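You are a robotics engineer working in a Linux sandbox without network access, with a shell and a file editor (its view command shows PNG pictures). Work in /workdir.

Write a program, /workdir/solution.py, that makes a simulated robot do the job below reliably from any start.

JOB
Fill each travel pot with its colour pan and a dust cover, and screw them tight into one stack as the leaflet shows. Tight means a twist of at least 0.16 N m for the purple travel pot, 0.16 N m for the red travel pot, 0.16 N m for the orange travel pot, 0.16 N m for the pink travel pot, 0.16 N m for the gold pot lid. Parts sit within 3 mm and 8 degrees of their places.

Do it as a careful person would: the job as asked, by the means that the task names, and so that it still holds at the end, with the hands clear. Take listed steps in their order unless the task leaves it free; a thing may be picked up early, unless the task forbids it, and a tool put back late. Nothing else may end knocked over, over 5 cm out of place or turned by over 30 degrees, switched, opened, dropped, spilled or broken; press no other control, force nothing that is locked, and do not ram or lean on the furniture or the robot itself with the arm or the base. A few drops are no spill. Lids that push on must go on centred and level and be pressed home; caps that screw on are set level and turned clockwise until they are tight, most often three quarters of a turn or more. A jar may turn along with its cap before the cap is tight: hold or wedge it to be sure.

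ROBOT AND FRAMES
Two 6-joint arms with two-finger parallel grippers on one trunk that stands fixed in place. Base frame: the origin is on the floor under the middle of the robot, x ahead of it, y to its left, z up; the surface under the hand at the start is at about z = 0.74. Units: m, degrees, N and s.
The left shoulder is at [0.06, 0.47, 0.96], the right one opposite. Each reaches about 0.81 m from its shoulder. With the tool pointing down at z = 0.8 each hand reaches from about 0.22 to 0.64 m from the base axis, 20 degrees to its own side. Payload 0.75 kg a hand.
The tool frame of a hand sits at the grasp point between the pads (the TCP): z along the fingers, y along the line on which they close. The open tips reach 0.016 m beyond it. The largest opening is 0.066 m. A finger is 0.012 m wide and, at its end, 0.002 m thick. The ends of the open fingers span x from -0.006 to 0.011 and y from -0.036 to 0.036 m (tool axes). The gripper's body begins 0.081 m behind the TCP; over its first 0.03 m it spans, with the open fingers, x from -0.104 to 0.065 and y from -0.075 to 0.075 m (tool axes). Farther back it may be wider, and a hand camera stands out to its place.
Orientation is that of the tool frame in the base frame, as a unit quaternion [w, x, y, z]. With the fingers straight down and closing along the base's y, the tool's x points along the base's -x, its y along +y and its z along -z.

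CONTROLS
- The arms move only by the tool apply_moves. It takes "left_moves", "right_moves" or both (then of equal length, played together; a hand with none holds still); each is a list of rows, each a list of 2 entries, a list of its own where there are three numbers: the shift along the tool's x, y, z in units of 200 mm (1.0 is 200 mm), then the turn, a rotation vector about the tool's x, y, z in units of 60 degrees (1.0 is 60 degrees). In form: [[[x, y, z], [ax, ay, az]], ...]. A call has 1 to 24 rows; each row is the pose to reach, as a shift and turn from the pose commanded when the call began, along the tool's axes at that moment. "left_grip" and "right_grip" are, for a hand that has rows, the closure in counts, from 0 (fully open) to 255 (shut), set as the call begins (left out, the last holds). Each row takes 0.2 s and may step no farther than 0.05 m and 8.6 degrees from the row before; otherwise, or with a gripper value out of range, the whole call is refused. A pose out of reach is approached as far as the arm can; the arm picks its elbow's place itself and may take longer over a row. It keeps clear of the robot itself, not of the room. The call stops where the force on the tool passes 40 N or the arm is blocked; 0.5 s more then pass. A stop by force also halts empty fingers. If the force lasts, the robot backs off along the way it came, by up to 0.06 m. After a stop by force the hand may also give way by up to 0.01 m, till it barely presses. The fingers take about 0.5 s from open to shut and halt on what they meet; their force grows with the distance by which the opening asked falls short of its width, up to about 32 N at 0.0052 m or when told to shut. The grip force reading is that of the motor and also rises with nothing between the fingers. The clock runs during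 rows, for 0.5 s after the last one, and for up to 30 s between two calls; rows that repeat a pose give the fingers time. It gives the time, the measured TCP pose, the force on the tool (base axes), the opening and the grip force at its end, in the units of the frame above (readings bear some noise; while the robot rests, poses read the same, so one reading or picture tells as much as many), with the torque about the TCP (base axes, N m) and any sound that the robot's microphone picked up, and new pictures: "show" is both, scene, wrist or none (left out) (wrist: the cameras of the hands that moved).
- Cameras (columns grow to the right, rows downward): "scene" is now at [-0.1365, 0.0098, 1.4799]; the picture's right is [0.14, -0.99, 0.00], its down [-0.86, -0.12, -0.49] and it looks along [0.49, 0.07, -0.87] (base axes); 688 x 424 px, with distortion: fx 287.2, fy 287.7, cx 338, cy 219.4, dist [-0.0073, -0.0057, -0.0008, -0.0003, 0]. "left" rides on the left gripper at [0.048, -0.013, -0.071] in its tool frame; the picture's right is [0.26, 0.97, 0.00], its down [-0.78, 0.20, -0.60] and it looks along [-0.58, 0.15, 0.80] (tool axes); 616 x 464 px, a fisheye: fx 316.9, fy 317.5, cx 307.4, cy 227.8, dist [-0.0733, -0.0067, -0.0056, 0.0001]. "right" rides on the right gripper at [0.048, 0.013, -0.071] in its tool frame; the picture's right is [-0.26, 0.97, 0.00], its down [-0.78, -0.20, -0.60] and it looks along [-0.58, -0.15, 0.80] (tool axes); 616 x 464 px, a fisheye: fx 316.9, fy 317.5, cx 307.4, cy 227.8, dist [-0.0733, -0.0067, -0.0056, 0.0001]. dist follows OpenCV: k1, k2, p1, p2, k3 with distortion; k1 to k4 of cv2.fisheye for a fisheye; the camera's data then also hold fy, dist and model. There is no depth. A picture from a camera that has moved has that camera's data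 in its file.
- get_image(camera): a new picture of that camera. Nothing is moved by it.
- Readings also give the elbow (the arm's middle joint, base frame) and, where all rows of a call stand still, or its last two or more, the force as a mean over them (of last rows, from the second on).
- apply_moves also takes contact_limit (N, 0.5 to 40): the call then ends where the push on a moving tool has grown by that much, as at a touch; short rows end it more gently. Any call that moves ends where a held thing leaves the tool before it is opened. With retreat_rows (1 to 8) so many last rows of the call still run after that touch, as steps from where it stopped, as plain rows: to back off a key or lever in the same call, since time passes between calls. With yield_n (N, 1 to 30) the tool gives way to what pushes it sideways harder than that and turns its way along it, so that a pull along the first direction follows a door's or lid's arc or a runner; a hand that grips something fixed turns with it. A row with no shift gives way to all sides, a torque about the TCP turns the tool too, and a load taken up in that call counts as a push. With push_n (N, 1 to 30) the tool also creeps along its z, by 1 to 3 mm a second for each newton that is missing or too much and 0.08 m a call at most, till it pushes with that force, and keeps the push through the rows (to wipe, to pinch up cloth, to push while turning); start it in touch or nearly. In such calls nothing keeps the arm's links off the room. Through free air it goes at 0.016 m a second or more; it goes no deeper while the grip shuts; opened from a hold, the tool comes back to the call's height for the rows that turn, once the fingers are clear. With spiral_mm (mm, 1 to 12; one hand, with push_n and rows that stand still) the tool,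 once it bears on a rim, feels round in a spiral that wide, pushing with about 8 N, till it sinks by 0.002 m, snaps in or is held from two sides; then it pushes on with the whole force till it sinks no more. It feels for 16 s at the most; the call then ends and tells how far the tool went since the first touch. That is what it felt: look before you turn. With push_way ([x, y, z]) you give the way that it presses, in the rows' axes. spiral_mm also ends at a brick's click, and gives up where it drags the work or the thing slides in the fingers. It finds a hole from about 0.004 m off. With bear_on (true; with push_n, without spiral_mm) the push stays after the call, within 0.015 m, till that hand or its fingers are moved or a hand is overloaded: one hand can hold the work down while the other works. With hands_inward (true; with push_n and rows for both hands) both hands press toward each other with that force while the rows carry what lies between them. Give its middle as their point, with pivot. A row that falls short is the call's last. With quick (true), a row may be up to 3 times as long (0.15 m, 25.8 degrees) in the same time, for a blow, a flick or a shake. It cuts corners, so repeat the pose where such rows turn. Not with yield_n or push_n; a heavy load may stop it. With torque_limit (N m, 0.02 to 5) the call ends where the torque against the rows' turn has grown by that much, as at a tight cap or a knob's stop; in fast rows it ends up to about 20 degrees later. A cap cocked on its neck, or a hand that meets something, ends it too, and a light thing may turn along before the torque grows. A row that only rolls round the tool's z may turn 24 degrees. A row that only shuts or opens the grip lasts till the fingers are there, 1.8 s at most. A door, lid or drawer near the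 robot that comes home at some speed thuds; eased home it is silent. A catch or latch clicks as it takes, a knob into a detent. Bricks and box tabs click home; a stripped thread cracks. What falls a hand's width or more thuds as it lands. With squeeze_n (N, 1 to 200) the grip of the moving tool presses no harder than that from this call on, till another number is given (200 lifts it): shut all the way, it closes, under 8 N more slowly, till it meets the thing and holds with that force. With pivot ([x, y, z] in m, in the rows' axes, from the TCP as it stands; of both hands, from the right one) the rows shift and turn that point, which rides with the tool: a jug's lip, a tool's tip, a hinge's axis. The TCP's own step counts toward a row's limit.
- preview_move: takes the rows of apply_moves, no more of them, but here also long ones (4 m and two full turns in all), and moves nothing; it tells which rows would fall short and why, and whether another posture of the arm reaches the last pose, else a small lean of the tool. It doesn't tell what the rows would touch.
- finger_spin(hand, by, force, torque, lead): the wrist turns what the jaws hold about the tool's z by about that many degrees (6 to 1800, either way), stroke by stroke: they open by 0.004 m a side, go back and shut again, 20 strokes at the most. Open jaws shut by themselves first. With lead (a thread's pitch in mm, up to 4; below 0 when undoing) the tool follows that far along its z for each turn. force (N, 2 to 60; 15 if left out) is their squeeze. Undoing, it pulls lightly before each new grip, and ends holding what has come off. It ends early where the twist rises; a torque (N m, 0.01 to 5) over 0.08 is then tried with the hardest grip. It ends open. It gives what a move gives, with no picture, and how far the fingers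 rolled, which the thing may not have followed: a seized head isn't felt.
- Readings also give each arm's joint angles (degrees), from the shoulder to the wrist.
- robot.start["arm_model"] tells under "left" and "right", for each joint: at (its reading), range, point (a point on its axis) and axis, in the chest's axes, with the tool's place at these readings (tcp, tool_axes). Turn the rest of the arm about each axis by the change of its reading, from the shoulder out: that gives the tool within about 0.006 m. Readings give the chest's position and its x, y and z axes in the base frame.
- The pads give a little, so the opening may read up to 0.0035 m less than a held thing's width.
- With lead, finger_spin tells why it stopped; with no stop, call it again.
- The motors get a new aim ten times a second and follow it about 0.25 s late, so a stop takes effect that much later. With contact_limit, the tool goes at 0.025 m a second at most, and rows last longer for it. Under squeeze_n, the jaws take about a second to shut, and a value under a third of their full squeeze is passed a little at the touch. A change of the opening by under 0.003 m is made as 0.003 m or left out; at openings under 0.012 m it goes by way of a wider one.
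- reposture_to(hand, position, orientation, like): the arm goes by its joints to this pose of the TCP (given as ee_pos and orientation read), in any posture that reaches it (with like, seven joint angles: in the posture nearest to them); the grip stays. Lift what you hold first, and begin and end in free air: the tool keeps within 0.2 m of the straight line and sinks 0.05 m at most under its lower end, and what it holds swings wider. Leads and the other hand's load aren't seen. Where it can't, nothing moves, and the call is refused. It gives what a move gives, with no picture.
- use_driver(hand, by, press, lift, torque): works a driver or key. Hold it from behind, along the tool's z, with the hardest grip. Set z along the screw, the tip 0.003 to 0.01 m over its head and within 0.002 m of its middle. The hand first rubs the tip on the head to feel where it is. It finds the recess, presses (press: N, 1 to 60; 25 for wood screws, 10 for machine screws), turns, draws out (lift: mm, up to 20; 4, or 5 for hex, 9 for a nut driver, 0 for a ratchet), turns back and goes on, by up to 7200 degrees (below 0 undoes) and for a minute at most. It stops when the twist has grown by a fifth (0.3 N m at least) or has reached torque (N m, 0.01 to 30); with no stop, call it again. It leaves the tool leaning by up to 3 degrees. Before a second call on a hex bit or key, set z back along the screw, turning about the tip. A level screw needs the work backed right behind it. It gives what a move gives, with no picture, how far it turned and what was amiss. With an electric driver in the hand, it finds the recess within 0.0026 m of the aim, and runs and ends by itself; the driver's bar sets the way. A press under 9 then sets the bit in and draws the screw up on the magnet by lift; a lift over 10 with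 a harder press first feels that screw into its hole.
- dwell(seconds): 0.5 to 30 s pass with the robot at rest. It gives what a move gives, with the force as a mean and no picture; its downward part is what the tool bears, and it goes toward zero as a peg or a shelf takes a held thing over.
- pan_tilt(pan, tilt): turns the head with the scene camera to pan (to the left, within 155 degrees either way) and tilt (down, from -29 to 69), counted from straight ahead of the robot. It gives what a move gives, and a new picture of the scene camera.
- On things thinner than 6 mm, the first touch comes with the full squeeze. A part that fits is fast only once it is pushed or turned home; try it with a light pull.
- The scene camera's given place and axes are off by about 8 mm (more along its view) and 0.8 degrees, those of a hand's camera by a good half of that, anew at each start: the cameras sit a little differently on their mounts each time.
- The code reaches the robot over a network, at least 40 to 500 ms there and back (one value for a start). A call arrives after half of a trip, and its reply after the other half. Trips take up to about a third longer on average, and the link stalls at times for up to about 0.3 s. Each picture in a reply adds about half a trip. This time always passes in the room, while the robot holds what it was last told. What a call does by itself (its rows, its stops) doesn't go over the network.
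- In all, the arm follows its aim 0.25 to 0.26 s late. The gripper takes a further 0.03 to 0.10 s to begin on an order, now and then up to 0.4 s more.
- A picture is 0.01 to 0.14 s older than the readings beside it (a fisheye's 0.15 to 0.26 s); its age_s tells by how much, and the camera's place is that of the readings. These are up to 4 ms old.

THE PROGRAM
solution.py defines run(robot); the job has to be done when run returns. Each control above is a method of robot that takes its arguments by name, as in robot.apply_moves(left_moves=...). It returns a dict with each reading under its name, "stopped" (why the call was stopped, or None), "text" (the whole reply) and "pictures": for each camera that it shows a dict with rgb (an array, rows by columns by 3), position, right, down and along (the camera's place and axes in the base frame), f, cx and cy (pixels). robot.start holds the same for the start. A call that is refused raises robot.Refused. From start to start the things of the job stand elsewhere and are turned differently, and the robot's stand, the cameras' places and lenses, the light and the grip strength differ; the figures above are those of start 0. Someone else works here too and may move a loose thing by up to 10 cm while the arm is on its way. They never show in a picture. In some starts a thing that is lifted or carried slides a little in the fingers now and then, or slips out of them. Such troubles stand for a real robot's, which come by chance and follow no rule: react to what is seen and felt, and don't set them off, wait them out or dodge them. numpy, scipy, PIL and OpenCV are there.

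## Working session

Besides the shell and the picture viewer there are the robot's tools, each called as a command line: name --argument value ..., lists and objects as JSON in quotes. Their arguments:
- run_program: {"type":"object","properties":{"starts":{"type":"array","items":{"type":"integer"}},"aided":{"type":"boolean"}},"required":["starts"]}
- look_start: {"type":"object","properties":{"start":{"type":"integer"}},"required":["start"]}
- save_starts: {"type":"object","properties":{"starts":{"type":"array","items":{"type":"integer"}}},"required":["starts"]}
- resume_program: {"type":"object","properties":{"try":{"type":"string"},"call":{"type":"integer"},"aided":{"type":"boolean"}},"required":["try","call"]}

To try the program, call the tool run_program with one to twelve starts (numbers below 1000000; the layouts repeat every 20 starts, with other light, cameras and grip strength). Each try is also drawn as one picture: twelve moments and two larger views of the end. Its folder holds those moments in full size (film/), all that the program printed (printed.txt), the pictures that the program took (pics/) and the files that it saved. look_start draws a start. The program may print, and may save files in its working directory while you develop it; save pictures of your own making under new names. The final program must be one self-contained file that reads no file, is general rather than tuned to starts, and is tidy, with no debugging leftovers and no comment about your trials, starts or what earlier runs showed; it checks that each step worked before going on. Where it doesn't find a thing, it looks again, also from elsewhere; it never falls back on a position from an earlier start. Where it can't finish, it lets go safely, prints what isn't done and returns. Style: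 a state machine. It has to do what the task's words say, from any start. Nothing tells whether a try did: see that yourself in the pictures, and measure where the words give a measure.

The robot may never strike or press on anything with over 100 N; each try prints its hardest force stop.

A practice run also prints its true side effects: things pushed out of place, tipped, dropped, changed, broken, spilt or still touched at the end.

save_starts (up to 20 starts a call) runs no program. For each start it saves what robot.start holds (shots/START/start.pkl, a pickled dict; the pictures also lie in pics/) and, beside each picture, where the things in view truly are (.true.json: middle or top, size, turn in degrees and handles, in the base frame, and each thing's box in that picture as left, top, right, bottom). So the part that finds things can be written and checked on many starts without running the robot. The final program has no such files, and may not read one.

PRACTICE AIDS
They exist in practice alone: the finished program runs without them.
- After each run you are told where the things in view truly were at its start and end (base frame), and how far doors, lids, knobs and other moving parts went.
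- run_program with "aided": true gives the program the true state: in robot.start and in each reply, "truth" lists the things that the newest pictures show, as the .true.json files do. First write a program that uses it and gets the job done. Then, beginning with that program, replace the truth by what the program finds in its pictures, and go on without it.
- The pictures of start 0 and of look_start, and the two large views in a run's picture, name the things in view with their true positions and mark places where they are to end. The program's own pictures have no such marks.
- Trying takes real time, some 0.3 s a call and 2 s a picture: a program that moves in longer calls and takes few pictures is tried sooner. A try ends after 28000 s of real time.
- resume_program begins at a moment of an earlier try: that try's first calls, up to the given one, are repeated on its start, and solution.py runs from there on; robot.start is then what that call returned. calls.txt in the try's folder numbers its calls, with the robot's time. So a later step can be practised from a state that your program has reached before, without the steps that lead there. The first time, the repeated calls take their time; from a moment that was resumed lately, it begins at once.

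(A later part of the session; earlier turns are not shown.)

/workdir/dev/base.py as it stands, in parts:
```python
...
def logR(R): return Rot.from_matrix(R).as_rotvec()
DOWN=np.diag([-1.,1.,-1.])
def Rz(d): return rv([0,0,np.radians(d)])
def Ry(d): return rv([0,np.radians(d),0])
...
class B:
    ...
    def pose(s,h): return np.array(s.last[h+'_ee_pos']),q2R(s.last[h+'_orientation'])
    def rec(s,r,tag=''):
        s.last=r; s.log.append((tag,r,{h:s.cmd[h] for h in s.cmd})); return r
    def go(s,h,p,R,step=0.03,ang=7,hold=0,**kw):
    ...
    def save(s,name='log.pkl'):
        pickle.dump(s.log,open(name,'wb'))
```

run_program --starts '[0]' --aided true

```text
start 0: the program ran to its end; ended at 20 s after 9 calls; force stops 0; side effects: none; picture: runs/003_start0/film.png
truly, at the start (base frame, m): black balm pot middle [0.536, -0.113, 0.756], turned 122.0 degrees; purple colour pan middle [0.371, -0.239, 0.745], turned 27.0 degrees; dust cover middle [0.278, -0.207, 0.745], turned 70.0 degrees; red colour pan middle [0.516, 0.042, 0.745], turned 69.0 degrees; dust cover middle [0.503, -0.248, 0.745], turned -5.0 degrees; orange colour pan middle [0.329, -0.125, 0.745], turned -118.0 degrees; dust cover middle [0.435, -0.111, 0.745], turned -30.0 degrees; pink colour pan middle [0.427, 0.035, 0.745], turned -9.0 degrees; dust cover middle [0.403, 0.196, 0.745], turned 149.0 degrees; purple travel pot middle [0.486, 0.112, 0.756], turned -14.0 degrees; red travel pot middle [0.312, 0.094, 0.756], turned -107.0 degrees; orange travel pot middle [0.31, 0.181, 0.756], turned -164.0 degrees; pink travel pot middle [0.586, 0.163, 0.756], turned -74.0 degrees; gold pot lid middle [0.336, -0.047, 0.746], turned -76.0 degrees; micellar water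 bottle middle [0.328, -0.37, 0.791], turned -90.0 degrees; white bottle cap middle [0.398, -0.37, 0.749], turned -90.0 degrees
truly, at the end (base frame, m): black balm pot middle [0.536, -0.113, 0.756], turned 122.0 degrees; purple colour pan middle [0.371, -0.239, 0.745], turned 27.0 degrees; dust cover middle [0.278, -0.207, 0.745], turned 70.0 degrees; red colour pan middle [0.516, 0.042, 0.745], turned 69.0 degrees; dust cover middle [0.503, -0.248, 0.745], turned -5.0 degrees; orange colour pan middle [0.329, -0.125, 0.745], turned -118.0 degrees; dust cover middle [0.435, -0.111, 0.745], turned -30.0 degrees; pink colour pan middle [0.427, 0.035, 0.745], turned -9.0 degrees; dust cover middle [0.403, 0.196, 0.745], turned 149.0 degrees; purple travel pot middle [0.486, 0.112, 0.756], turned -14.0 degrees; red travel pot middle [0.312, 0.094, 0.756], turned -107.0 degrees; orange travel pot middle [0.31, 0.181, 0.756], turned -164.0 degrees; pink travel pot middle [0.586, 0.163, 0.756], turned -74.0 degrees; gold pot lid middle [0.336, -0.047, 0.746], turned -76.0 degrees; micellar water bottle middle [0.328, -0.37, 0.791], turned -90.0 degrees; white bottle cap middle [0.398, -0.37, 0.749], turned -90.0 degrees
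489, 0.9984]
left_orientation: [-0.002, -0.002, 1.0, 0.0]
left_wrist_force: [3.8, -2.0, -1.2]
left_mean force: [4.19, -2.55, -0.46]
left_moment: [-0.1, -0.09, 0.02]
left_gripper_width: 0.066
left_finger_force: 0.0
left_joint angles: [26.6, -15.4, 0.0, 118.3, 0.1, 77.4, 26.7]
left_elbow: [0.04, 0.4799, 1.2651]
right_ee_pos: [0.5549, -0.0511, 0.8543]
right_orientation: [0.214, 0.001, 0.977, 0.0]
right_wrist_force: [-6.4, -6.7, 0.7]
right_mean force: [-11.62, -11.67, -0.16]
right_moment: [0.09, 0.02, 0.03]
right_gripper_width: 0.066
right_finger_force: 0.0
right_joint angles: [45.5, 59.3, 0.0, 35.7, -18.7, 68.3, 49.9]
right_elbow: [0.2619, -0.264, 1.062]
right joints allow a turn about the tool's z of: [120.0, -220.0]
chest position: [0.0001, -0.0001, 0.96]
chest axes: [[1.0, 0.0, 0.0], [0.0, 1.0, 0.0], [0.0, 0.0, 1.0]]
head pan, tilt: [8.0, 60.5]
clock: 13.3
left_ee_pos: [0.3004, 0.349, 0.9984]
left_orientation: [-0.002, -0.002, 1.0, 0.0]
left_wrist_force: [4.1, -1.6, -0.7]
left_mean force: [3.78, -2.25, -0.41]
left_moment: [-0.08, -0.12, 0.02]
left_gripper_width: 0.066
left_finger_force: 0.1
left_joint angles: [26.6, -15.5, 0.0, 118.3, 0.1, 77.4, 26.7]
left_elbow: [0.04, 0.4799, 1.2651]
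right_ee_pos: [0.5558, -0.1725, 0.8424]
right_orientation: [0.206, 0.0, 0.979, -0.006]
right_wrist_force: [11.9, 9.6, -2.1]
right_mean force: [11.51, 8.52, -3.23]
right_moment: [-0.2, 0.11, -0.03]
right_gripper_width: 0.066
right_finger_force: 0.0
right_joint angles: [35.8, 40.3, 0.0, 74.4, -19.3, 47.8, 46.7]
right_elbow: [0.2541, -0.3301, 1.1502]
right joints allow a turn about the tool's z of: [130.0, -220.0]
chest position: [0.0001, -0.0001, 0.96]
chest axes: [[1.0, 0.0, 0.0], [0.0, 1.0, 0.0], [0.0, 0.0, 1.0]]
head pan, tilt: [8.0, 60.5]
clock: 19.8
left_ee_pos: [0.3, 0.3493, 0.9985]
left_orientation: [-0.002, -0.002, 1.0, 0.0]
left_wrist_force: [3.0, -2.1, -0.2]
left_moment: [-0.07, -0.04, 0.0]
left_gripper_width: 0.066
left_finger_force: 0.0
left_joint angles: [26.6, -15.6, 0.0, 118.4, 0.1, 77.4, 26.7]
left_elbow: [0.0388, 0.4798, 1.2649]
right_ee_pos: [0.2583, -0.3811, 1.0042]
right_orientation: [0.003, 0.001, 1.0, 0.006]
right_wrist_force: [5.2, 3.0, 1.3]
right_moment: [0.0, -0.19, -0.01]
right_gripper_width: 0.066
right_finger_force: 0.0
right_joint angles: [23.6, -26.4, 0.0, 126.2, 0.5, 79.7, 23.6]
right_elbow: [-0.013, -0.5018, 1.255]
chest position: [0.0001, -0.0001, 0.96]
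chest axes: [[1.0, 0.0, 0.0], [0.0, 1.0, 0.0], [0.0, 0.0, 1.0]]
head pan, tilt: [0.0, 45.0]
```

```bash
cd /workdir; ls -R runs/003_start0 | head -50; cat runs/003_start0/calls.txt | cut -c1-300; head -c 5000 runs/003_start0/printed.txt | tail -c 2800; grep -E "right_ee_pos|STOP|right_ori" runs/003_start0/printed.txt
```

```text
runs/003_start0:
calls.txt
film
film.png
log.pkl
pics
printed.txt
solution.py

runs/003_start0/film:
00_0s.png
01_0s.png
02_6s.png
03_6s.png
04_13s.png
05_13s.png
06_18s.png
07_18s.png
08_20s.png
09_20s.png
10_20s.png
11_20s.png

runs/003_start0/pics:
000_left.json
000_left.png
000_right.json
000_right.png
000_scene.json
000_scene.png
002_right.json
002_right.png
003_right.json
003_right.png
005_right.json
005_right.png
006_right.json
006_right.png
007_right.json
007_right.png
012_scene.json
012_scene.png
1 1.9 s apply_moves
2 4.9 s apply_moves
3 6.2 s apply_moves
4 8.7 s apply_moves
5 11.0 s apply_moves
6 13.3 s apply_moves
7 15.6 s apply_moves
8 18.4 s apply_moves
9 19.8 s pan_tilt
 cap', 'centre': [0.398, -0.37, 0.749], 'size': [0.025, 0.025, 0.018], 'yaw': -90.0, 'tilt': 0, 'foot_top_z': [0.74, 0.758]}]
['Refused', 'start']
clock: 1.9
left_ee_pos: [0.3018, 0.3473, 0.9991]
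left_orientation: [0.0, -0.002, 1.0, -0.001]
left_wrist_force: [6.4, -3.1, 0.8]
left_moment: [-0.12, -0.12, 0.02]
left_gripper_width: 0.066
left_finger_force: 0.1
left_joint angles: [26.8, -15.3, 0.0, 118.0, 0.2, 77.3, 27.0]
left_elbow: [0.0411, 0.4801, 1.265]
right_ee_pos: [0.3143, -0.161, 1.0385]
right_orientation: [-0.004, -0.002, 1.0, -0.007]
right_wrist_force: [0.4, -0.5, -0.7]
right_moment: [0.1, 0.06, 0.03]
right_gripper_width: 0.066
right_finger_force: 0.1
right_joint angles: [50.6, 8.5, 0.0, 83.3, -0.2, 89.0, 50.4]
right_elbow: [0.1261, -0.3902, 1.2478]
left joints allow a turn about the tool's z of: [200.0, -140.0]
chest position: [0.0001, -0.0001, 0.96]
chest axes: [[1.0, 0.0, 0.0], [0.0, 1.0, 0.0], [0.0, 0.0, 1.0]]
head pan, tilt: [8.0, 60.5]
clock: 4.9
left_ee_pos: [0.3013, 0.3485, 0.9986]
left_orientation: [-0.001, -0.002, 1.0, -0.001]
left_wrist_force: [4.6, -3.1, 0.0]
left_mean force: [5.74, -3.15, -0.35]
left_moment: [-0.1, -0.18, 0.02]
left_gripper_width: 0.066
left_finger_force: 0.0
left_joint angles: [26.7, -15.4, 0.0, 118.2, 0.1, 77.3, 26.7]
left_elbow: [0.04, 0.4799, 1.2651]
right_ee_pos: [0.5166, -0.0799, 0.9284]
right_orientation: [0.208, -0.002, 0.978, 0.0]
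right_wrist_force: [-9.4, -10.5, -2.0]
right_mean force: [-9.41, -9.72, -1.17]
right_moment: [-0.02, 0.14, -0.07]
right_gripper_width: 0.066
right_finger_force: 0.1
right_joint angles: [46.1, 41.5, 0.0, 55.0, -18.5, 67.5, 50.5]
right_elbow: [0.2291, -0.2948, 1.1451]
right joints allow a turn about the tool's z of: [120.0, -220.0]
chest position: [0.0001, -0.0001, 0.96]
chest axes: [[1.0, 0.0, 0.0], [0.0, 1.0, 0.0], [0.0, 0.0, 1.0]]
head pan, tilt: [8.0, 60.5]
clock: 6.2
left_ee_pos: [0.3011, 0.3486, 0.9986]
left_orientation: [-0.002, -0.002, 1.0, -0.001]
left_wrist_force: [5.2, -2.9, 0.0]
left_moment: [-0.12, -0.21, 0.03]
left_gripper_width: 0.066
left_finger_force: 0.0
left_joint angles: [26.6, -15.4, 0.0, 118.2, 0.1, 77.3, 26.7]
left_elbow: [0.04, 0.4799, 1.2651]
right_ee_pos: [0.5548, -0.051, 0.9236]
right_orientation: [0.215, 0.0, 0.977, -0.002]
right_wrist_force: [-6.6, -5.4, -0.4]
right_moment: [0.04, -0.12, -0.01]
right_gripper_width: 0.066
right_finger_force: 0.0
right_joint angles: [45.6, 62.5, 0.0, 16.0, -17.6, 84.1, 44.8]
right_elbow: [0.265, -0.2599, 1.0461]
right hand out of reach, approached as far as the arm can: row 2 (row 2: the arm is stretched; short by 0.004 m and 0.0 degrees)
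right joints allow a turn about the tool's z of: [130.0, -220.0]
chest position: [0.0001, -0.0001, 0.96]
chest axes: [[1.0, 0.0, 0.0], [0.0, 1.0, 0.0], [0.0, 0.0, 1.0]]
head pan, tilt: [8right_ee_pos: [0.3143, -0.161, 1.0385]
right_orientation: [-0.004, -0.002, 1.0, -0.007]
right_ee_pos: [0.5166, -0.0799, 0.9284]
right_orientation: [0.208, -0.002, 0.978, 0.0]
right_ee_pos: [0.5548, -0.051, 0.9236]
right_orientation: [0.215, 0.0, 0.977, -0.002]
right_ee_pos: [0.5578, -0.172, 0.9121]
right_orientation: [0.207, 0.003, 0.978, -0.006]
right_ee_pos: [0.5549, -0.0511, 0.8543]
right_orientation: [0.214, 0.001, 0.977, 0.0]
right_ee_pos: [0.5558, -0.1725, 0.8424]
right_orientation: [0.206, 0.0, 0.979, -0.006]
right_ee_pos: [0.2583, -0.3811, 1.0042]
right_orientation: [0.003, 0.001, 1.0, 0.006]
```

View /workdir/runs/003_start0/film.png

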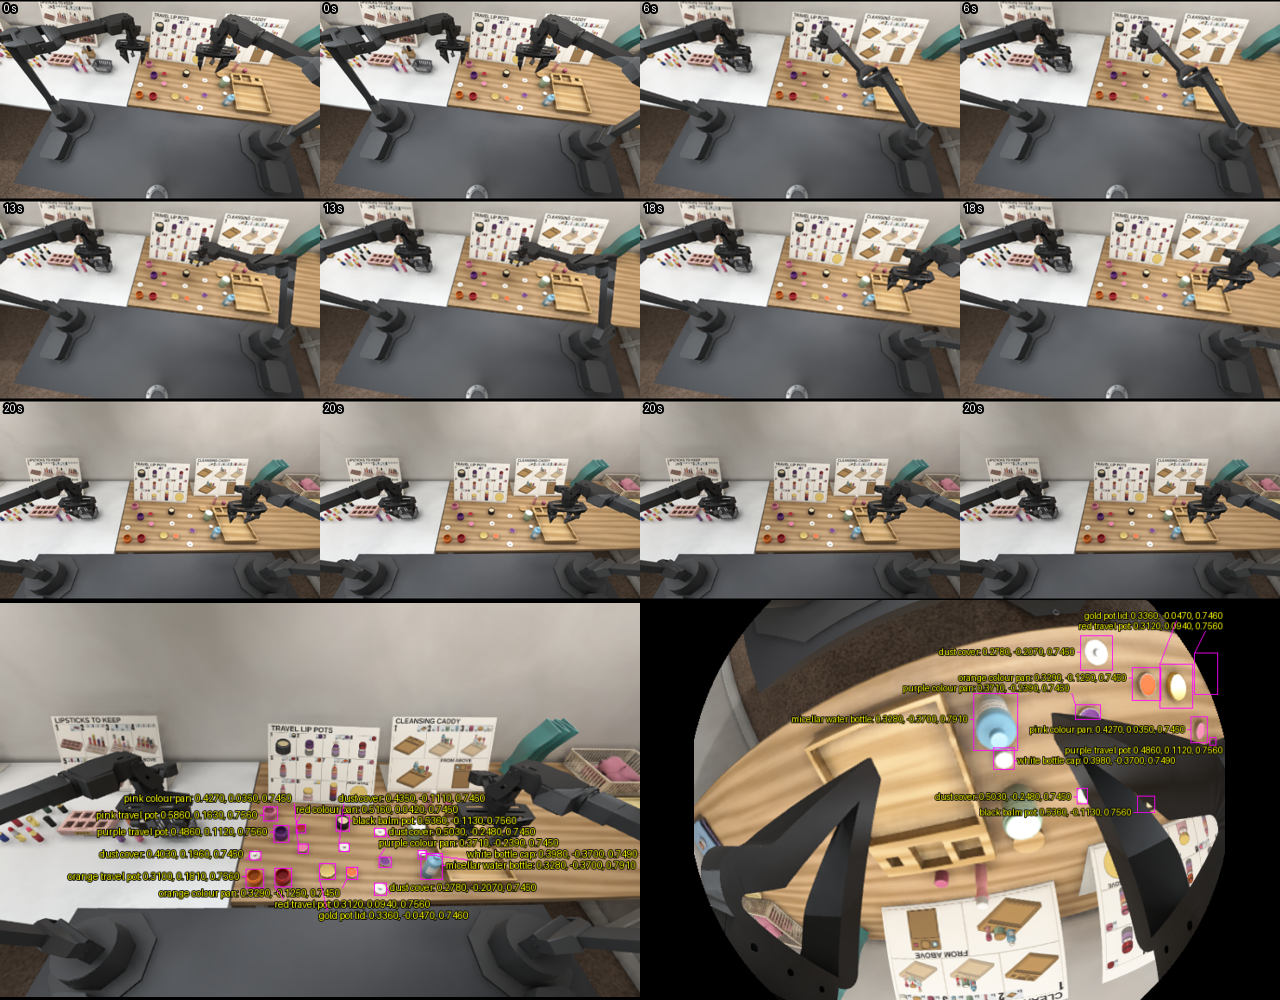

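```bash
cd /workdir; python3 -c "
import cv2,numpy as np
ims=[cv2.imread(f'runs/003_start0/pics/{n}_right.png')[::-1,::-1] for n in ['002','003','006','007']]
cv2.imwrite('view/a.png',cv2.resize(np.vstack([np.hstack(ims[:2]),np.hstack(ims[2:])]),None,fx=1.4,fy=1.4,interpolation=cv2.INTER_CUBIC))"
```

```text
(no output)
```

View /workdir/view/a.png

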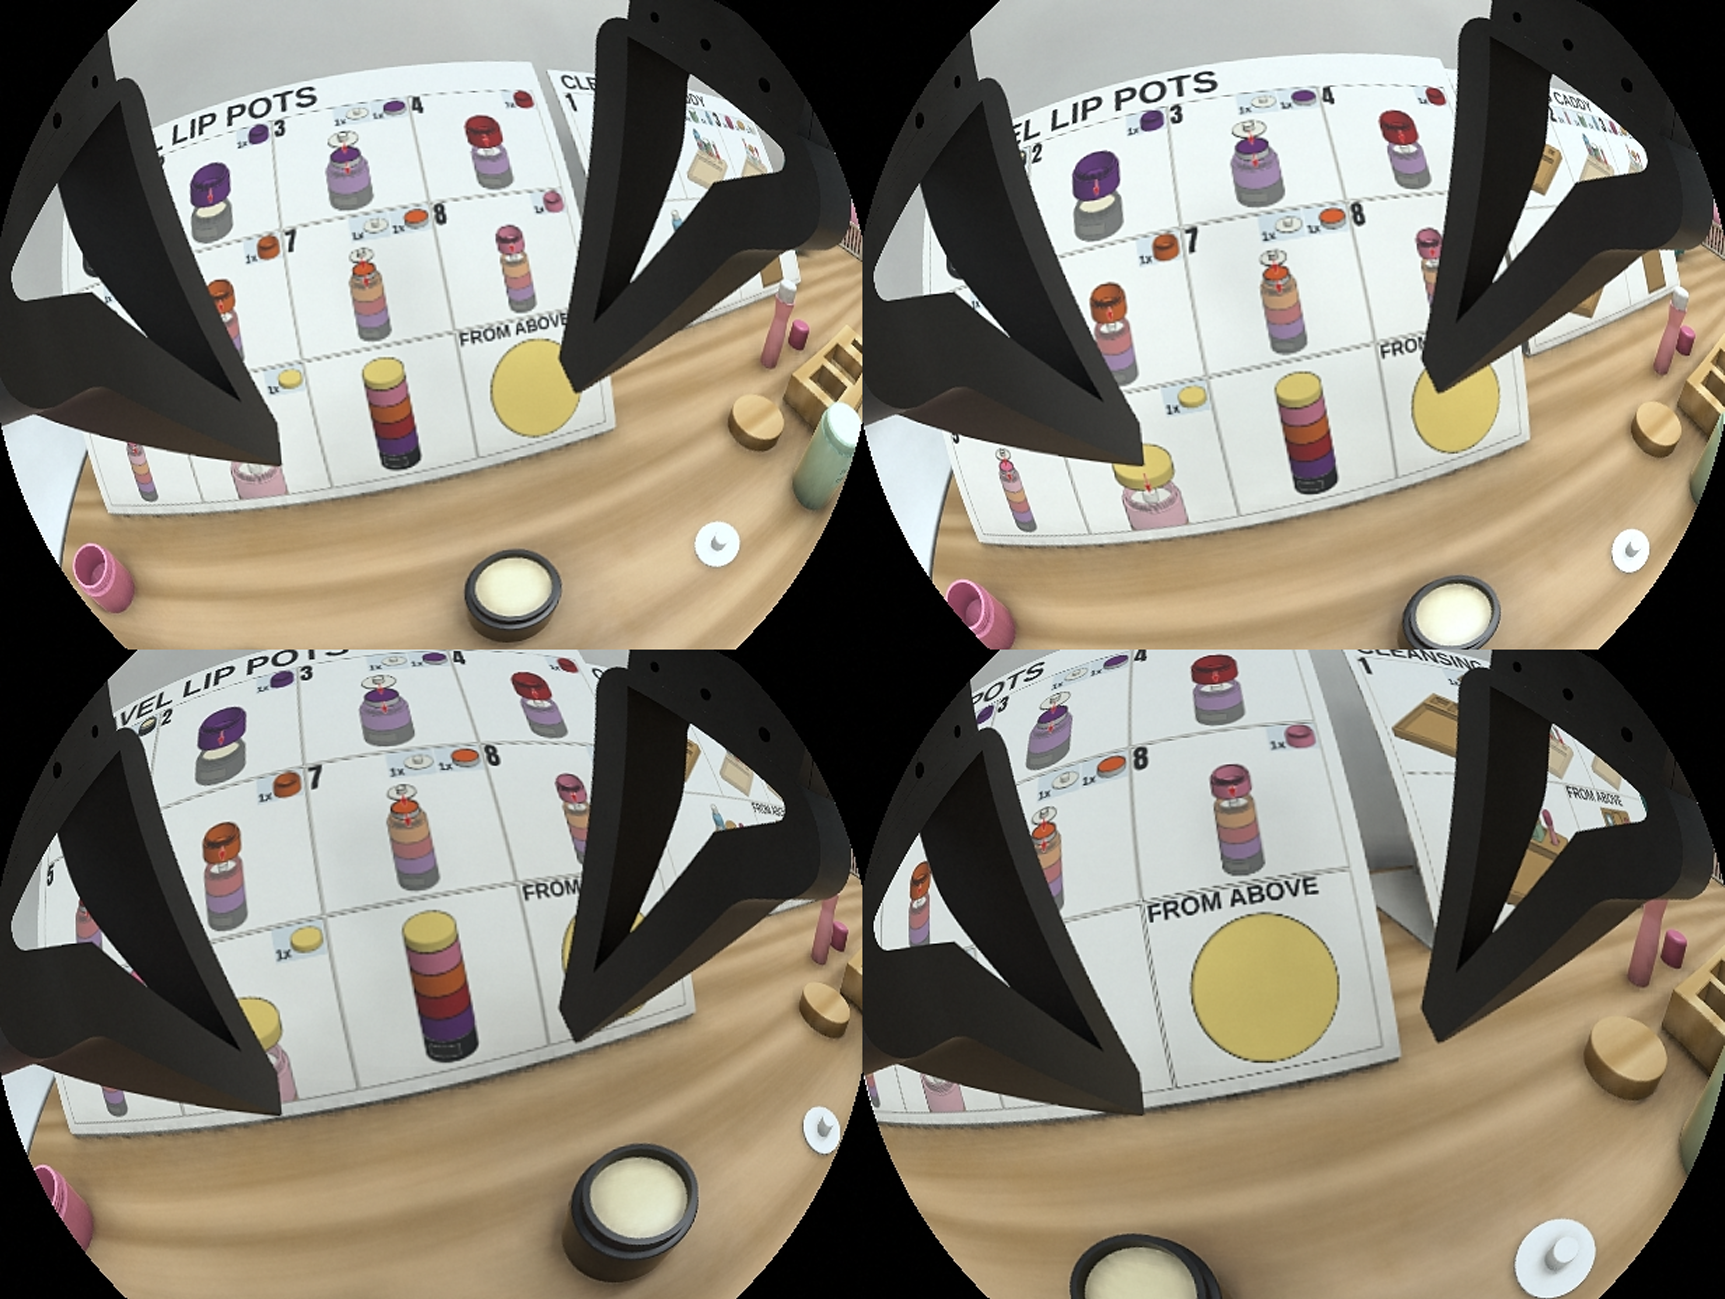

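```bash
cd /workdir; cat > dev/leaf.py <<'E'
import pickle,numpy as np,cv2,json
out=[]
for s in range(20):
    st=pickle.load(open(f'shots/{s}/start.pkl','rb'))
    th={t['name']:t for c in ['scene','left','right'] for t in json.load(open(f'shots/{s}/pics/000_{c}.true.json'))['things']}
    bx,by,_=th['micellar water bottle']['centre']
    row=[]
    for cam in ['scene','left','right']:
        p=st['pictures'][cam]
        R=np.array([p['right'],p['down'],p['along']])
        v,u=np.mgrid[0:130,0:190]
        P=np.stack([bx+0.36+0.1*(129-v)/130*0.7, by+0.58-u/190*0.44, 0.74+(129-v)/130*0.29],-1)
        c=(P-p['position'])@R.T
        if cam=='scene':
            x=c[...,0]/c[...,2];y=c[...,1]/c[...,2]
        else:
            r=np.hypot(c[...,0],c[...,1]);t=np.arctan2(r,c[...,2]);k=p['dist'];td=t*(1+k[0]*t**2+k[1]*t**4+k[2]*t**6+k[3]*t**8)
            x=c[...,0]/r*td;y=c[...,1]/r*td
        row.append(cv2.remap(p['rgb'][:,:,::-1],(x*p['f']+p['cx']).astype('f4'),(y*p['fy']+p['cy']).astype('f4'),cv2.INTER_CUBIC))
    out.append(np.hstack(row))
out.append(out[0]*0)
cv2.imwrite('view/a.png',np.vstack([np.hstack(out[i:i+3]) for i in range(0,21,3)]))
E
python3 dev/leaf.py
```

```text
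(no output)
```

View /workdir/view/a.png

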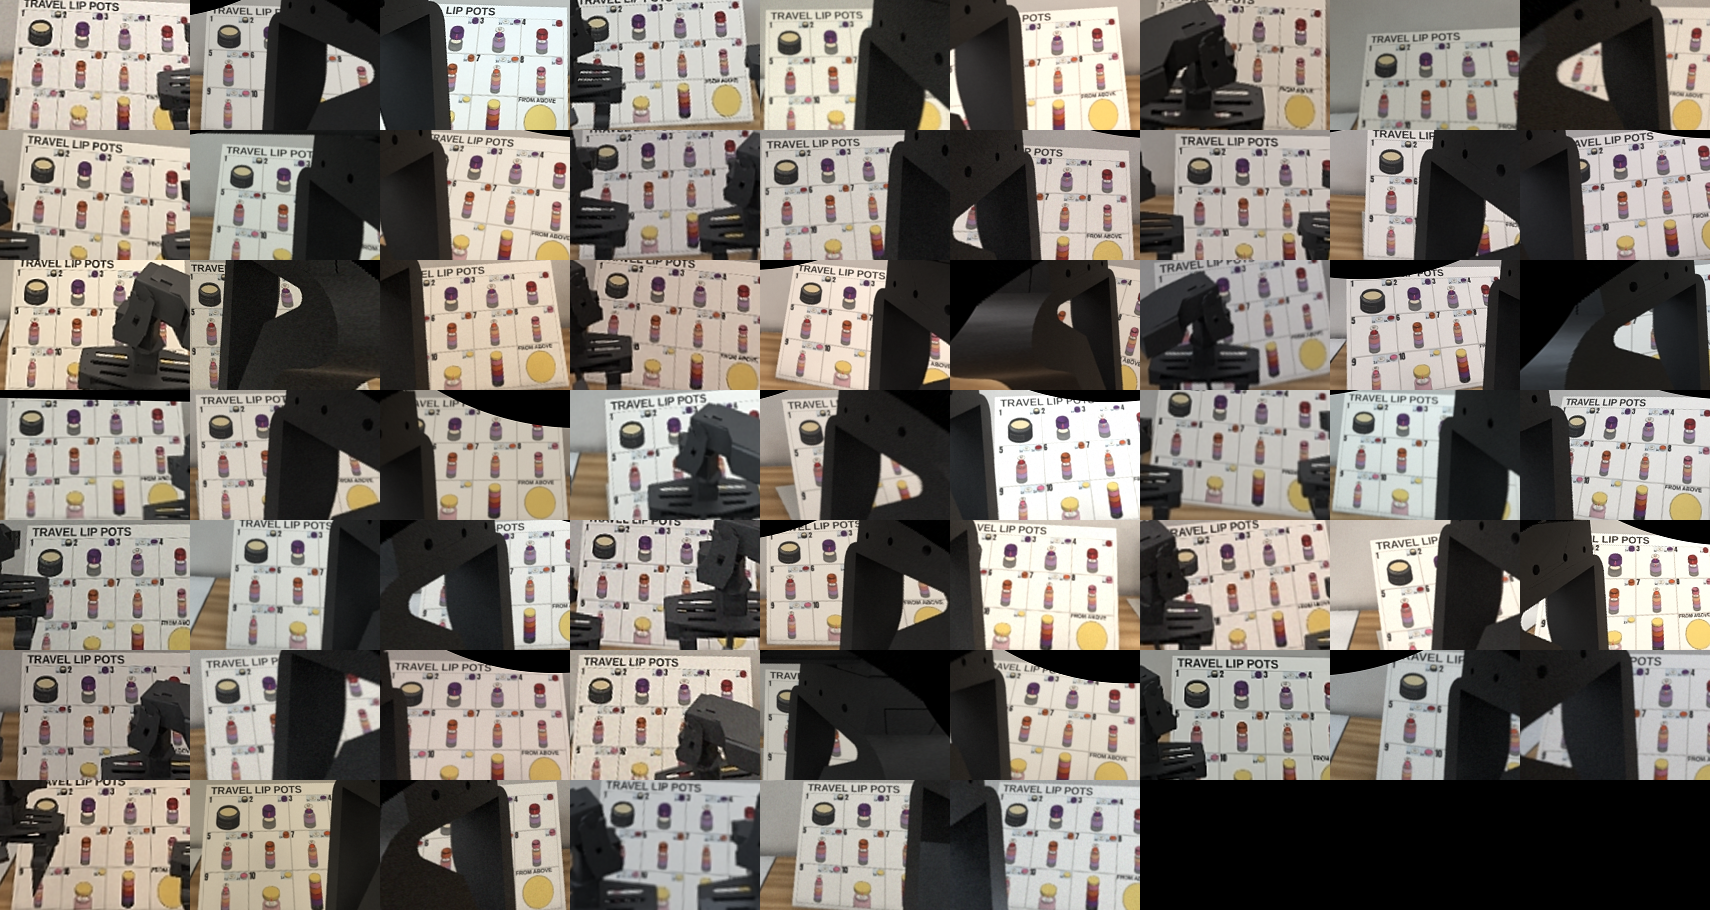

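```bash
cd /workdir; cat >> dev/base.py <<'E'
SH={'left':np.array([0.06,0.47,0.96]),'right':np.array([0.06,-0.47,0.96])}
def reach_pose(h,p,roll=0,tilt=None,lim=0.58):
    p=np.asarray(p,float); d=p-SH[h]; az=np.degrees(np.arctan2(d[1],d[0]))
    for t in ([tilt] if tilt is not None else range(0,70,2)):
        R=Rz(az)@Ry(-t)@DOWN@Rz(roll)
        if np.linalg.norm(p-0.2*R[:,2]-SH[h])<lim: return R
    return None
def truth(r):
    t=r.get('truth')
    return t
E
cat > dev/e2.py <<'E'
def run(robot):
    b=B(robot)
    T=robot.start['truth']
    rng=np.random.default_rng(1)
    park={'left':[0.25,0.40,1.02],'right':[0.25,-0.40,1.02]}
    for h in park: b.go(h,park[h],reach_pose(h,park[h]))
    r=robot.pan_tilt(pan=0,tilt=50); b.rec(r,'scene')
    for h in ('right','left'):
        objs=[t for t in T if any(k in t['name'] for k in ('pot','pan','cover')) ]
        objs=[t for t in objs if np.linalg.norm(np.array(t['centre'][:2])-SH[h][:2])<0.69]
        objs.sort(key=lambda t:t['centre'][1])
        for t in objs:
            c=np.array(t['centre'])
            if c[1]<-0.3: continue
            for z,roll in ((0.90,rng.uniform(-70,70)),(0.815,0)):
                p=np.array([c[0],c[1],z])
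                R=reach_pose(h,p,roll)
                if R is None: continue
                if z>0.85:
                    b.go(h,[*b.cmd[h][0][:2],0.9],b.cmd[h][1]) if b.cmd[h][0][2]<0.89 else None
                r=b.go(h,p,R,hold=3,show='wrist')
                pm,Rm=b.pose(h)
                print(h,t['name'],z,'err mm',(pm-b.cmd[h][0])*1000,'deg',np.degrees(logR(Rm@b.cmd[h][1].T)),'F',r[h+'_wrist_force'],'reach' if 'out of reach' in r['text'] else '')
        b.go(h,[*b.cmd[h][0][:2],0.92],b.cmd[h][1])
        b.go(h,park[h],reach_pose(h,park[h]))
    b.save()
E
cat dev/base.py dev/e2.py > solution.py
```

```text
(no output)
```

run_program --starts '[0,5]' --aided true

```text
start 0: the program ran to its end; ended at 147 s after 62 calls; force stops 0; side effects: none; picture: runs/004_start0/film.png
truly, at the start (base frame, m): black balm pot middle [0.536, -0.113, 0.756], turned 122.0 degrees; purple colour pan middle [0.371, -0.239, 0.745], turned 27.0 degrees; dust cover middle [0.278, -0.207, 0.745], turned 70.0 degrees; red colour pan middle [0.516, 0.042, 0.745], turned 69.0 degrees; dust cover middle [0.503, -0.248, 0.745], turned -5.0 degrees; orange colour pan middle [0.329, -0.125, 0.745], turned -118.0 degrees; dust cover middle [0.435, -0.111, 0.745], turned -30.0 degrees; pink colour pan middle [0.427, 0.035, 0.745], turned -9.0 degrees; dust cover middle [0.403, 0.196, 0.745], turned 149.0 degrees; purple travel pot middle [0.486, 0.112, 0.756], turned -14.0 degrees; red travel pot middle [0.312, 0.094, 0.756], turned -107.0 degrees; orange travel pot middle [0.31, 0.181, 0.756], turned -164.0 degrees; pink travel pot middle [0.586, 0.163, 0.756], turned -74.0 degrees; gold pot lid middle [0.336, -0.047, 0.746], turned -76.0 degrees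; micellar water bottle middle [0.328, -0.37, 0.791], turned -90.0 degrees; white bottle cap middle [0.398, -0.37, 0.749], turned -90.0 degrees
truly, at the end (base frame, m): black balm pot middle [0.536, -0.113, 0.756], turned 122.0 degrees; purple colour pan middle [0.371, -0.239, 0.745], turned 27.0 degrees; dust cover middle [0.278, -0.207, 0.745], turned 70.0 degrees; red colour pan middle [0.516, 0.042, 0.745], turned 69.0 degrees; dust cover middle [0.503, -0.248, 0.745], turned -5.0 degrees; orange colour pan middle [0.329, -0.125, 0.745], turned -118.0 degrees; dust cover middle [0.435, -0.111, 0.745], turned -30.0 degrees; pink colour pan middle [0.427, 0.035, 0.745], turned -9.0 degrees; dust cover middle [0.403, 0.196, 0.745], turned 149.0 degrees; purple travel pot middle [0.486, 0.112, 0.756], turned -14.0 degrees; red travel pot middle [0.312, 0.094, 0.756], turned -107.0 degrees; orange travel pot middle [0.31, 0.181, 0.756], turned -164.0 degrees; pink travel pot middle [0.586, 0.163, 0.756], turned -74.0 degrees; gold pot lid middle [0.336, -0.047, 0.746], turned -76.0 degrees; micellar water bottle middle [0.328, -0.37, 0.791], turned -90.0 degrees; white bottle cap middle [0.398, -0.37, 0.749], turned -90.0 degrees
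5 err mm [0.7 2.9 4.9] deg [ 0.4284 -0.5503 -0.2592] F [1.3, 2.2, 2.9] 
right pink colour pan 0.9 err mm [-2.  -1.1 -0.5] deg [-0.5141  0.1417 -0.0941] F [-10.5, -13.4, -0.7] 
right pink colour pan 0.815 err mm [-2.1 -1.4 -1.4] deg [-0.6136  0.2668  0.3574] F [-9.6, -13.5, 2.3] 
right red colour pan 0.9 err mm [ -0.9  -0.6 -12.7] deg [-0.9482  0.8524  0.2531] F [12.9, 14.7, 0.3] 
right red colour pan 0.815 err mm [0.6 0.3 2.1] deg [-0.1776  0.0654 -0.237 ] F [-4.6, -4.5, 2.0] 
right red travel pot 0.9 err mm [ 0.3 -2.  -1.6] deg [-0.4569 -0.1256 -0.1158] F [-6.0, -15.7, -3.0] 
right red travel pot 0.815 err mm [ 0.6 -0.7  1.1] deg [-0.204  -0.329   0.2327] F [-1.7, -3.1, 2.7] 
left orange colour pan 0.9 err mm [ 0.7  3.2 -1.3] deg [ 0.5216 -0.2324  0.1061] F [-6.8, 15.2, -0.6] 
left orange colour pan 0.815 err mm [ 0.5  2.6 -0.7] deg [ 1.0439 -0.2491 -0.1895] F [-6.7, 15.2, 2.3] 
left gold pot lid 0.9 err mm [  1.8  -0.2 -14.3] deg [ 1.3058  0.2926 -0.0151] F [5.7, -12.1, -1.7] 
left gold pot lid 0.815 err mm [1.  0.7 4. ] deg [ 0.0166 -0.4297 -0.4028] F [-0.8, 1.0, 3.7] 
left pink colour pan 0.9 err mm [  0.1   0.9 -14. ] deg [ 1.0647  0.8085 -0.005 ] F [8.5, -9.9, -2.0] 
left pink colour pan 0.815 err mm [ 2.2 -1.4  6.4] deg [-0.2413 -0.5194  0.2001] F [1.4, -2.4, 3.4] 
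left red colour pan 0.9 err mm [ -0.    1.6 -15.4] deg [1.3406 1.0451 0.1579] F [16.8, -16.2, -0.9] 
left red colour pan 0.815 err mm [-0.6  1.4  0.4] deg [ 0.8726  0.292  -0.278 ] F [-12.2, 11.7, 1.3] 
left red travel pot 0.9 err mm [ 1.5  0.1 -7.2] deg [ 0.9735  0.1066 -0.3453] F [6.8, -10.2, -1.0] 
left red travel pot 0.815 err mm [ 2.3 -2.9  5.9] deg [-0.5328 -0.755   0.22  ] F [0.5, -1.8, 2.7] 
left purple travel pot 0.9 err mm [-0.4  2.5  0.5] deg [-0.033  -0.1097 -0.2939] F [-12.8, 10.7, -1.4] 
left purple travel pot 0.815 err mm [ 2.7 -0.9  5.9] deg [-0.2255 -0.2839  0.2725] F [3.2, -2.4, 3.1] 
left pink travel pot 0.9 err mm [-0.4 -0.9 -0.3] deg [-0.0916  0.2454 -0.0902] F [-0.2, -0.7, 2.1] 
left pink travel pot 0.815 err mm [ 0.7 -1.   3.8] deg [-0.2828 -0.0224  0.1126] F [-5.2, 3.0, 2.4] 
left orange travel pot 0.9 err mm [ 1.8 -0.8 -3.9] deg [ 0.4675  0.3316 -0.3168] F [7.7, -7.4, -1.6] 
left orange travel pot 0.815 err mm [ 1.6 -1.9  4.1] deg [-0.2949 -0.3693  0.2126] F [-3.0, 3.1, 2.0] 
left dust cover 0.9 err mm [-2.1  0.2  1.1] deg [ 0.2262  0.1203 -0.3766] F [-7.8, 6.2, -1.5] 
left dust cover 0.815 err mm [ 1.6 -2.4  6.3] deg [-0.4436 -0.5731  0.4445] F [2.8, -1.3, 3.6]

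start 5: the program ran to its end; ended at 121 s after 56 calls; force stops 0; side effects: none; picture: runs/004_start5/film.png
truly, at the start (base frame, m): black balm pot middle [0.514, -0.066, 0.756], turned 19.0 degrees; purple colour pan middle [0.609, -0.292, 0.745], turned -166.0 degrees; dust cover middle [0.357, -0.004, 0.745], turned 12.0 degrees; red colour pan middle [0.406, -0.253, 0.745], turned 143.0 degrees; dust cover middle [0.498, -0.287, 0.745], turned 130.0 degrees; orange colour pan middle [0.327, -0.347, 0.745], turned -113.0 degrees; dust cover middle [0.628, -0.136, 0.745], turned 68.0 degrees; pink colour pan middle [0.487, -0.215, 0.745], turned -109.0 degrees; dust cover middle [0.338, -0.098, 0.745], turned -47.0 degrees; purple travel pot middle [0.332, 0.064, 0.756], turned -98.0 degrees; red travel pot middle [0.53, 0.096, 0.756], turned -75.0 degrees; orange travel pot middle [0.415, -0.166, 0.756], turned -21.0 degrees; pink travel pot middle [0.573, 0.02, 0.756], turned 2.0 degrees; gold pot lid middle [0.433, 0.062, 0.746], turned 93.0 degrees; micellar water bottle middle [0.378, -0.47, 0.791], turned -90.0 degrees; white bottle cap middle [0.448, -0.47, 0.749], turned -90.0 degrees
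truly, at the end (base frame, m): black balm pot middle [0.514, -0.066, 0.756], turned 19.0 degrees; purple colour pan middle [0.609, -0.292, 0.745], turned -166.0 degrees; dust cover middle [0.357, -0.004, 0.745], turned 12.0 degrees; red colour pan middle [0.406, -0.253, 0.745], turned 143.0 degrees; dust cover middle [0.498, -0.287, 0.745], turned 130.0 degrees; orange colour pan middle [0.327, -0.347, 0.745], turned -113.0 degrees; dust cover middle [0.628, -0.136, 0.745], turned 68.0 degrees; pink colour pan middle [0.487, -0.215, 0.745], turned -109.0 degrees; dust cover middle [0.338, -0.098, 0.745], turned -47.0 degrees; purple travel pot middle [0.332, 0.064, 0.756], turned -98.0 degrees; red travel pot middle [0.53, 0.096, 0.756], turned -75.0 degrees; orange travel pot middle [0.415, -0.166, 0.756], turned -21.0 degrees; pink travel pot middle [0.573, 0.02, 0.756], turned 2.0 degrees; gold pot lid middle [0.433, 0.062, 0.746], turned 93.0 degrees; micellar water bottle middle [0.378, -0.47, 0.791], turned -90.0 degrees; white bottle cap middle [0.448, -0.47, 0.749], turned -90.0 degrees
-0.1739] F [10.0, 7.8, -0.8] 
right orange travel pot 0.815 err mm [1.8 1.2 5.7] deg [ 0.3737 -0.3503  0.1352] F [0.9, 1.3, 3.9] 
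right dust cover 0.9 err mm [-1.1 -0.5 -0.5] deg [-0.2643  0.4472  0.1556] F [-13.5, -7.7, -1.6] 
right dust cover 0.815 err mm [ 0.7 -0.5  0.6] deg [-0.1165  0.1604 -0.0019] F [-4.1, -2.3, 2.3] 
right dust cover 0.9 err mm [ 2.3  0.9 -7.2] deg [-0.9147 -0.0588  0.1024] F [6.3, 9.8, -2.7] 
right dust cover 0.815 err mm [1.6 1.  5.5] deg [ 0.2566 -0.512  -0.1499] F [0.7, 0.8, 3.7] 
right black balm pot 0.9 err mm [-0.3 -1.8  0.5] deg [-0.106   0.077   0.0401] F [-10.9, -11.2, -1.7] 
right black balm pot 0.815 err mm [-1.1 -0.8  2.5] deg [-0.1313  0.0052  0.0716] F [-6.1, -6.0, 2.5] 
right dust cover 0.9 err mm [  0.7  -1.8 -12.4] deg [-0.9698  0.1756  0.1246] F [8.1, 14.6, -0.9] 
right dust cover 0.815 err mm [3.  0.4 4.5] deg [ 0.0195 -0.5121 -0.515 ] F [0.2, 0.7, 2.9] 
right gold pot lid 0.9 err mm [-0.4  1.4  1.3] deg [-0.5297 -0.038  -0.3092] F [-5.0, -7.3, 0.0] 
right gold pot lid 0.815 err mm [ 0.   0.5 -1.1] deg [-0.8008 -0.1735  0.5012] F [-10.0, -13.3, 1.9] 
right purple travel pot 0.9 err mm [  2.1  -0.4 -14.6] deg [-1.2624  0.17    0.2337] F [8.4, 17.4, -2.1] 
right purple travel pot 0.815 err mm [ 2.4 -1.7  0.2] deg [-0.362  -0.1445 -0.2341] F [-7.3, -13.6, 0.4] 
left dust cover 0.9 err mm [1.4 1.8 1. ] deg [ 0.1624 -0.2886  0.3265] F [-6.5, 14.1, -2.5] 
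left dust cover 0.815 err mm [ 2.2 -0.1  2.9] deg [ 0.2577 -0.4587 -0.3348] F [-3.0, 8.0, 1.6] 
left dust cover 0.9 err mm [  2.7   0.6 -10.7] deg [ 0.9777  0.06   -0.24  ] F [10.0, -14.8, -1.2] 
left dust cover 0.815 err mm [ 3.3 -2.   5.9] deg [-0.1217 -0.4566  0.2878] F [1.1, -0.3, 3.6] 
left pink travel pot 0.9 err mm [1.  2.2 1.1] deg [0.4936 0.3604 0.4524] F [-10.7, 9.1, 0.0] 
left pink travel pot 0.815 err mm [ 0.7 -0.4  1.8] deg [ 0.1017  0.2055 -0.0394] F [-12.7, 12.1, 2.8] 
left gold pot lid 0.9 err mm [  0.4  -0.5 -10. ] deg [ 0.9696  0.8767 -0.1555] F [3.8, -3.1, -3.3] 
left gold pot lid 0.815 err mm [ 2.2 -2.9  6.3] deg [-0.302  -0.1173  0.176 ] F [-2.2, 1.3, 2.6] 
left purple travel pot 0.9 err mm [ 0.5 -0.1 -8.1] deg [0.7047 0.4314 0.1273] F [4.0, -5.1, -1.9] 
left purple travel pot 0.815 err mm [ 1.2 -0.6  5.8] deg [-0.4719 -0.3975  0.3853] F [0.1, -0.6, 3.3] 
left red travel pot 0.9 err mm [1.  0.4 1.6] deg [-0.2701  0.3065 -0.3015] F [-12.3, 9.2, -1.7] 
left red travel pot 0.815 err mm [0.3 0.4 1.1] deg [-0.3581  0.4814  0.5465] F [-12.1, 8.8, 1.0]
```

```bash
cd /workdir; cat > dev/sheet.py <<'E'
import sys,cv2,numpy as np,glob,os
def sheet(ims,cols,out,scale=1,labels=None):
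    ims=[cv2.resize(i,None,fx=scale,fy=scale,interpolation=cv2.INTER_CUBIC if scale>1 else cv2.INTER_AREA) for i in ims]
    H=max(i.shape[0] for i in ims);W=max(i.shape[1] for i in ims)
    o=[]
    for k,i in enumerate(ims):
        z=np.zeros((H,W,3),np.uint8); z[:i.shape[0],:i.shape[1]]=i
        if labels: cv2.putText(z,str(labels[k]),(3,14),0,0.5,(0,0,0),3);cv2.putText(z,str(labels[k]),(3,14),0,0.5,(0,255,255),1)
        o.append(z)
    while len(o)%cols: o.append(o[0]*0)
    cv2.imwrite(out,np.vstack([np.hstack(o[i:i+cols]) for i in range(0,len(o),cols)]))
if __name__=='__main__':
    cols=int(sys.argv[1]);sc=float(sys.argv[2]);fs=sys.argv[3:]
    sheet([cv2.imread(f) for f in fs],cols,'/workdir/view/a.png',sc,[os.path.basename(f)[:-4] for f in fs])
E
python3 - <<'E'
import pickle,sys,numpy as np
sys.path.insert(0,'dev')
from sheet import sheet
L=pickle.load(open('runs/004_start0/log.pkl','rb'))
ims=[]
for tag,r,c in L:
    for k,p in r.get('pictures',{}).items():
        if k!='scene' and r[k+'_ee_pos'][2]<0.85:
            ims.append(p['rgb'][90:330,190:430,::-1])
print(len(ims))
sheet([ims[i] for i in (0,1,2,3,4,6,7,9,14,15,16,17)],4,'view/a.png',1.8)
E
```

```text
19
```

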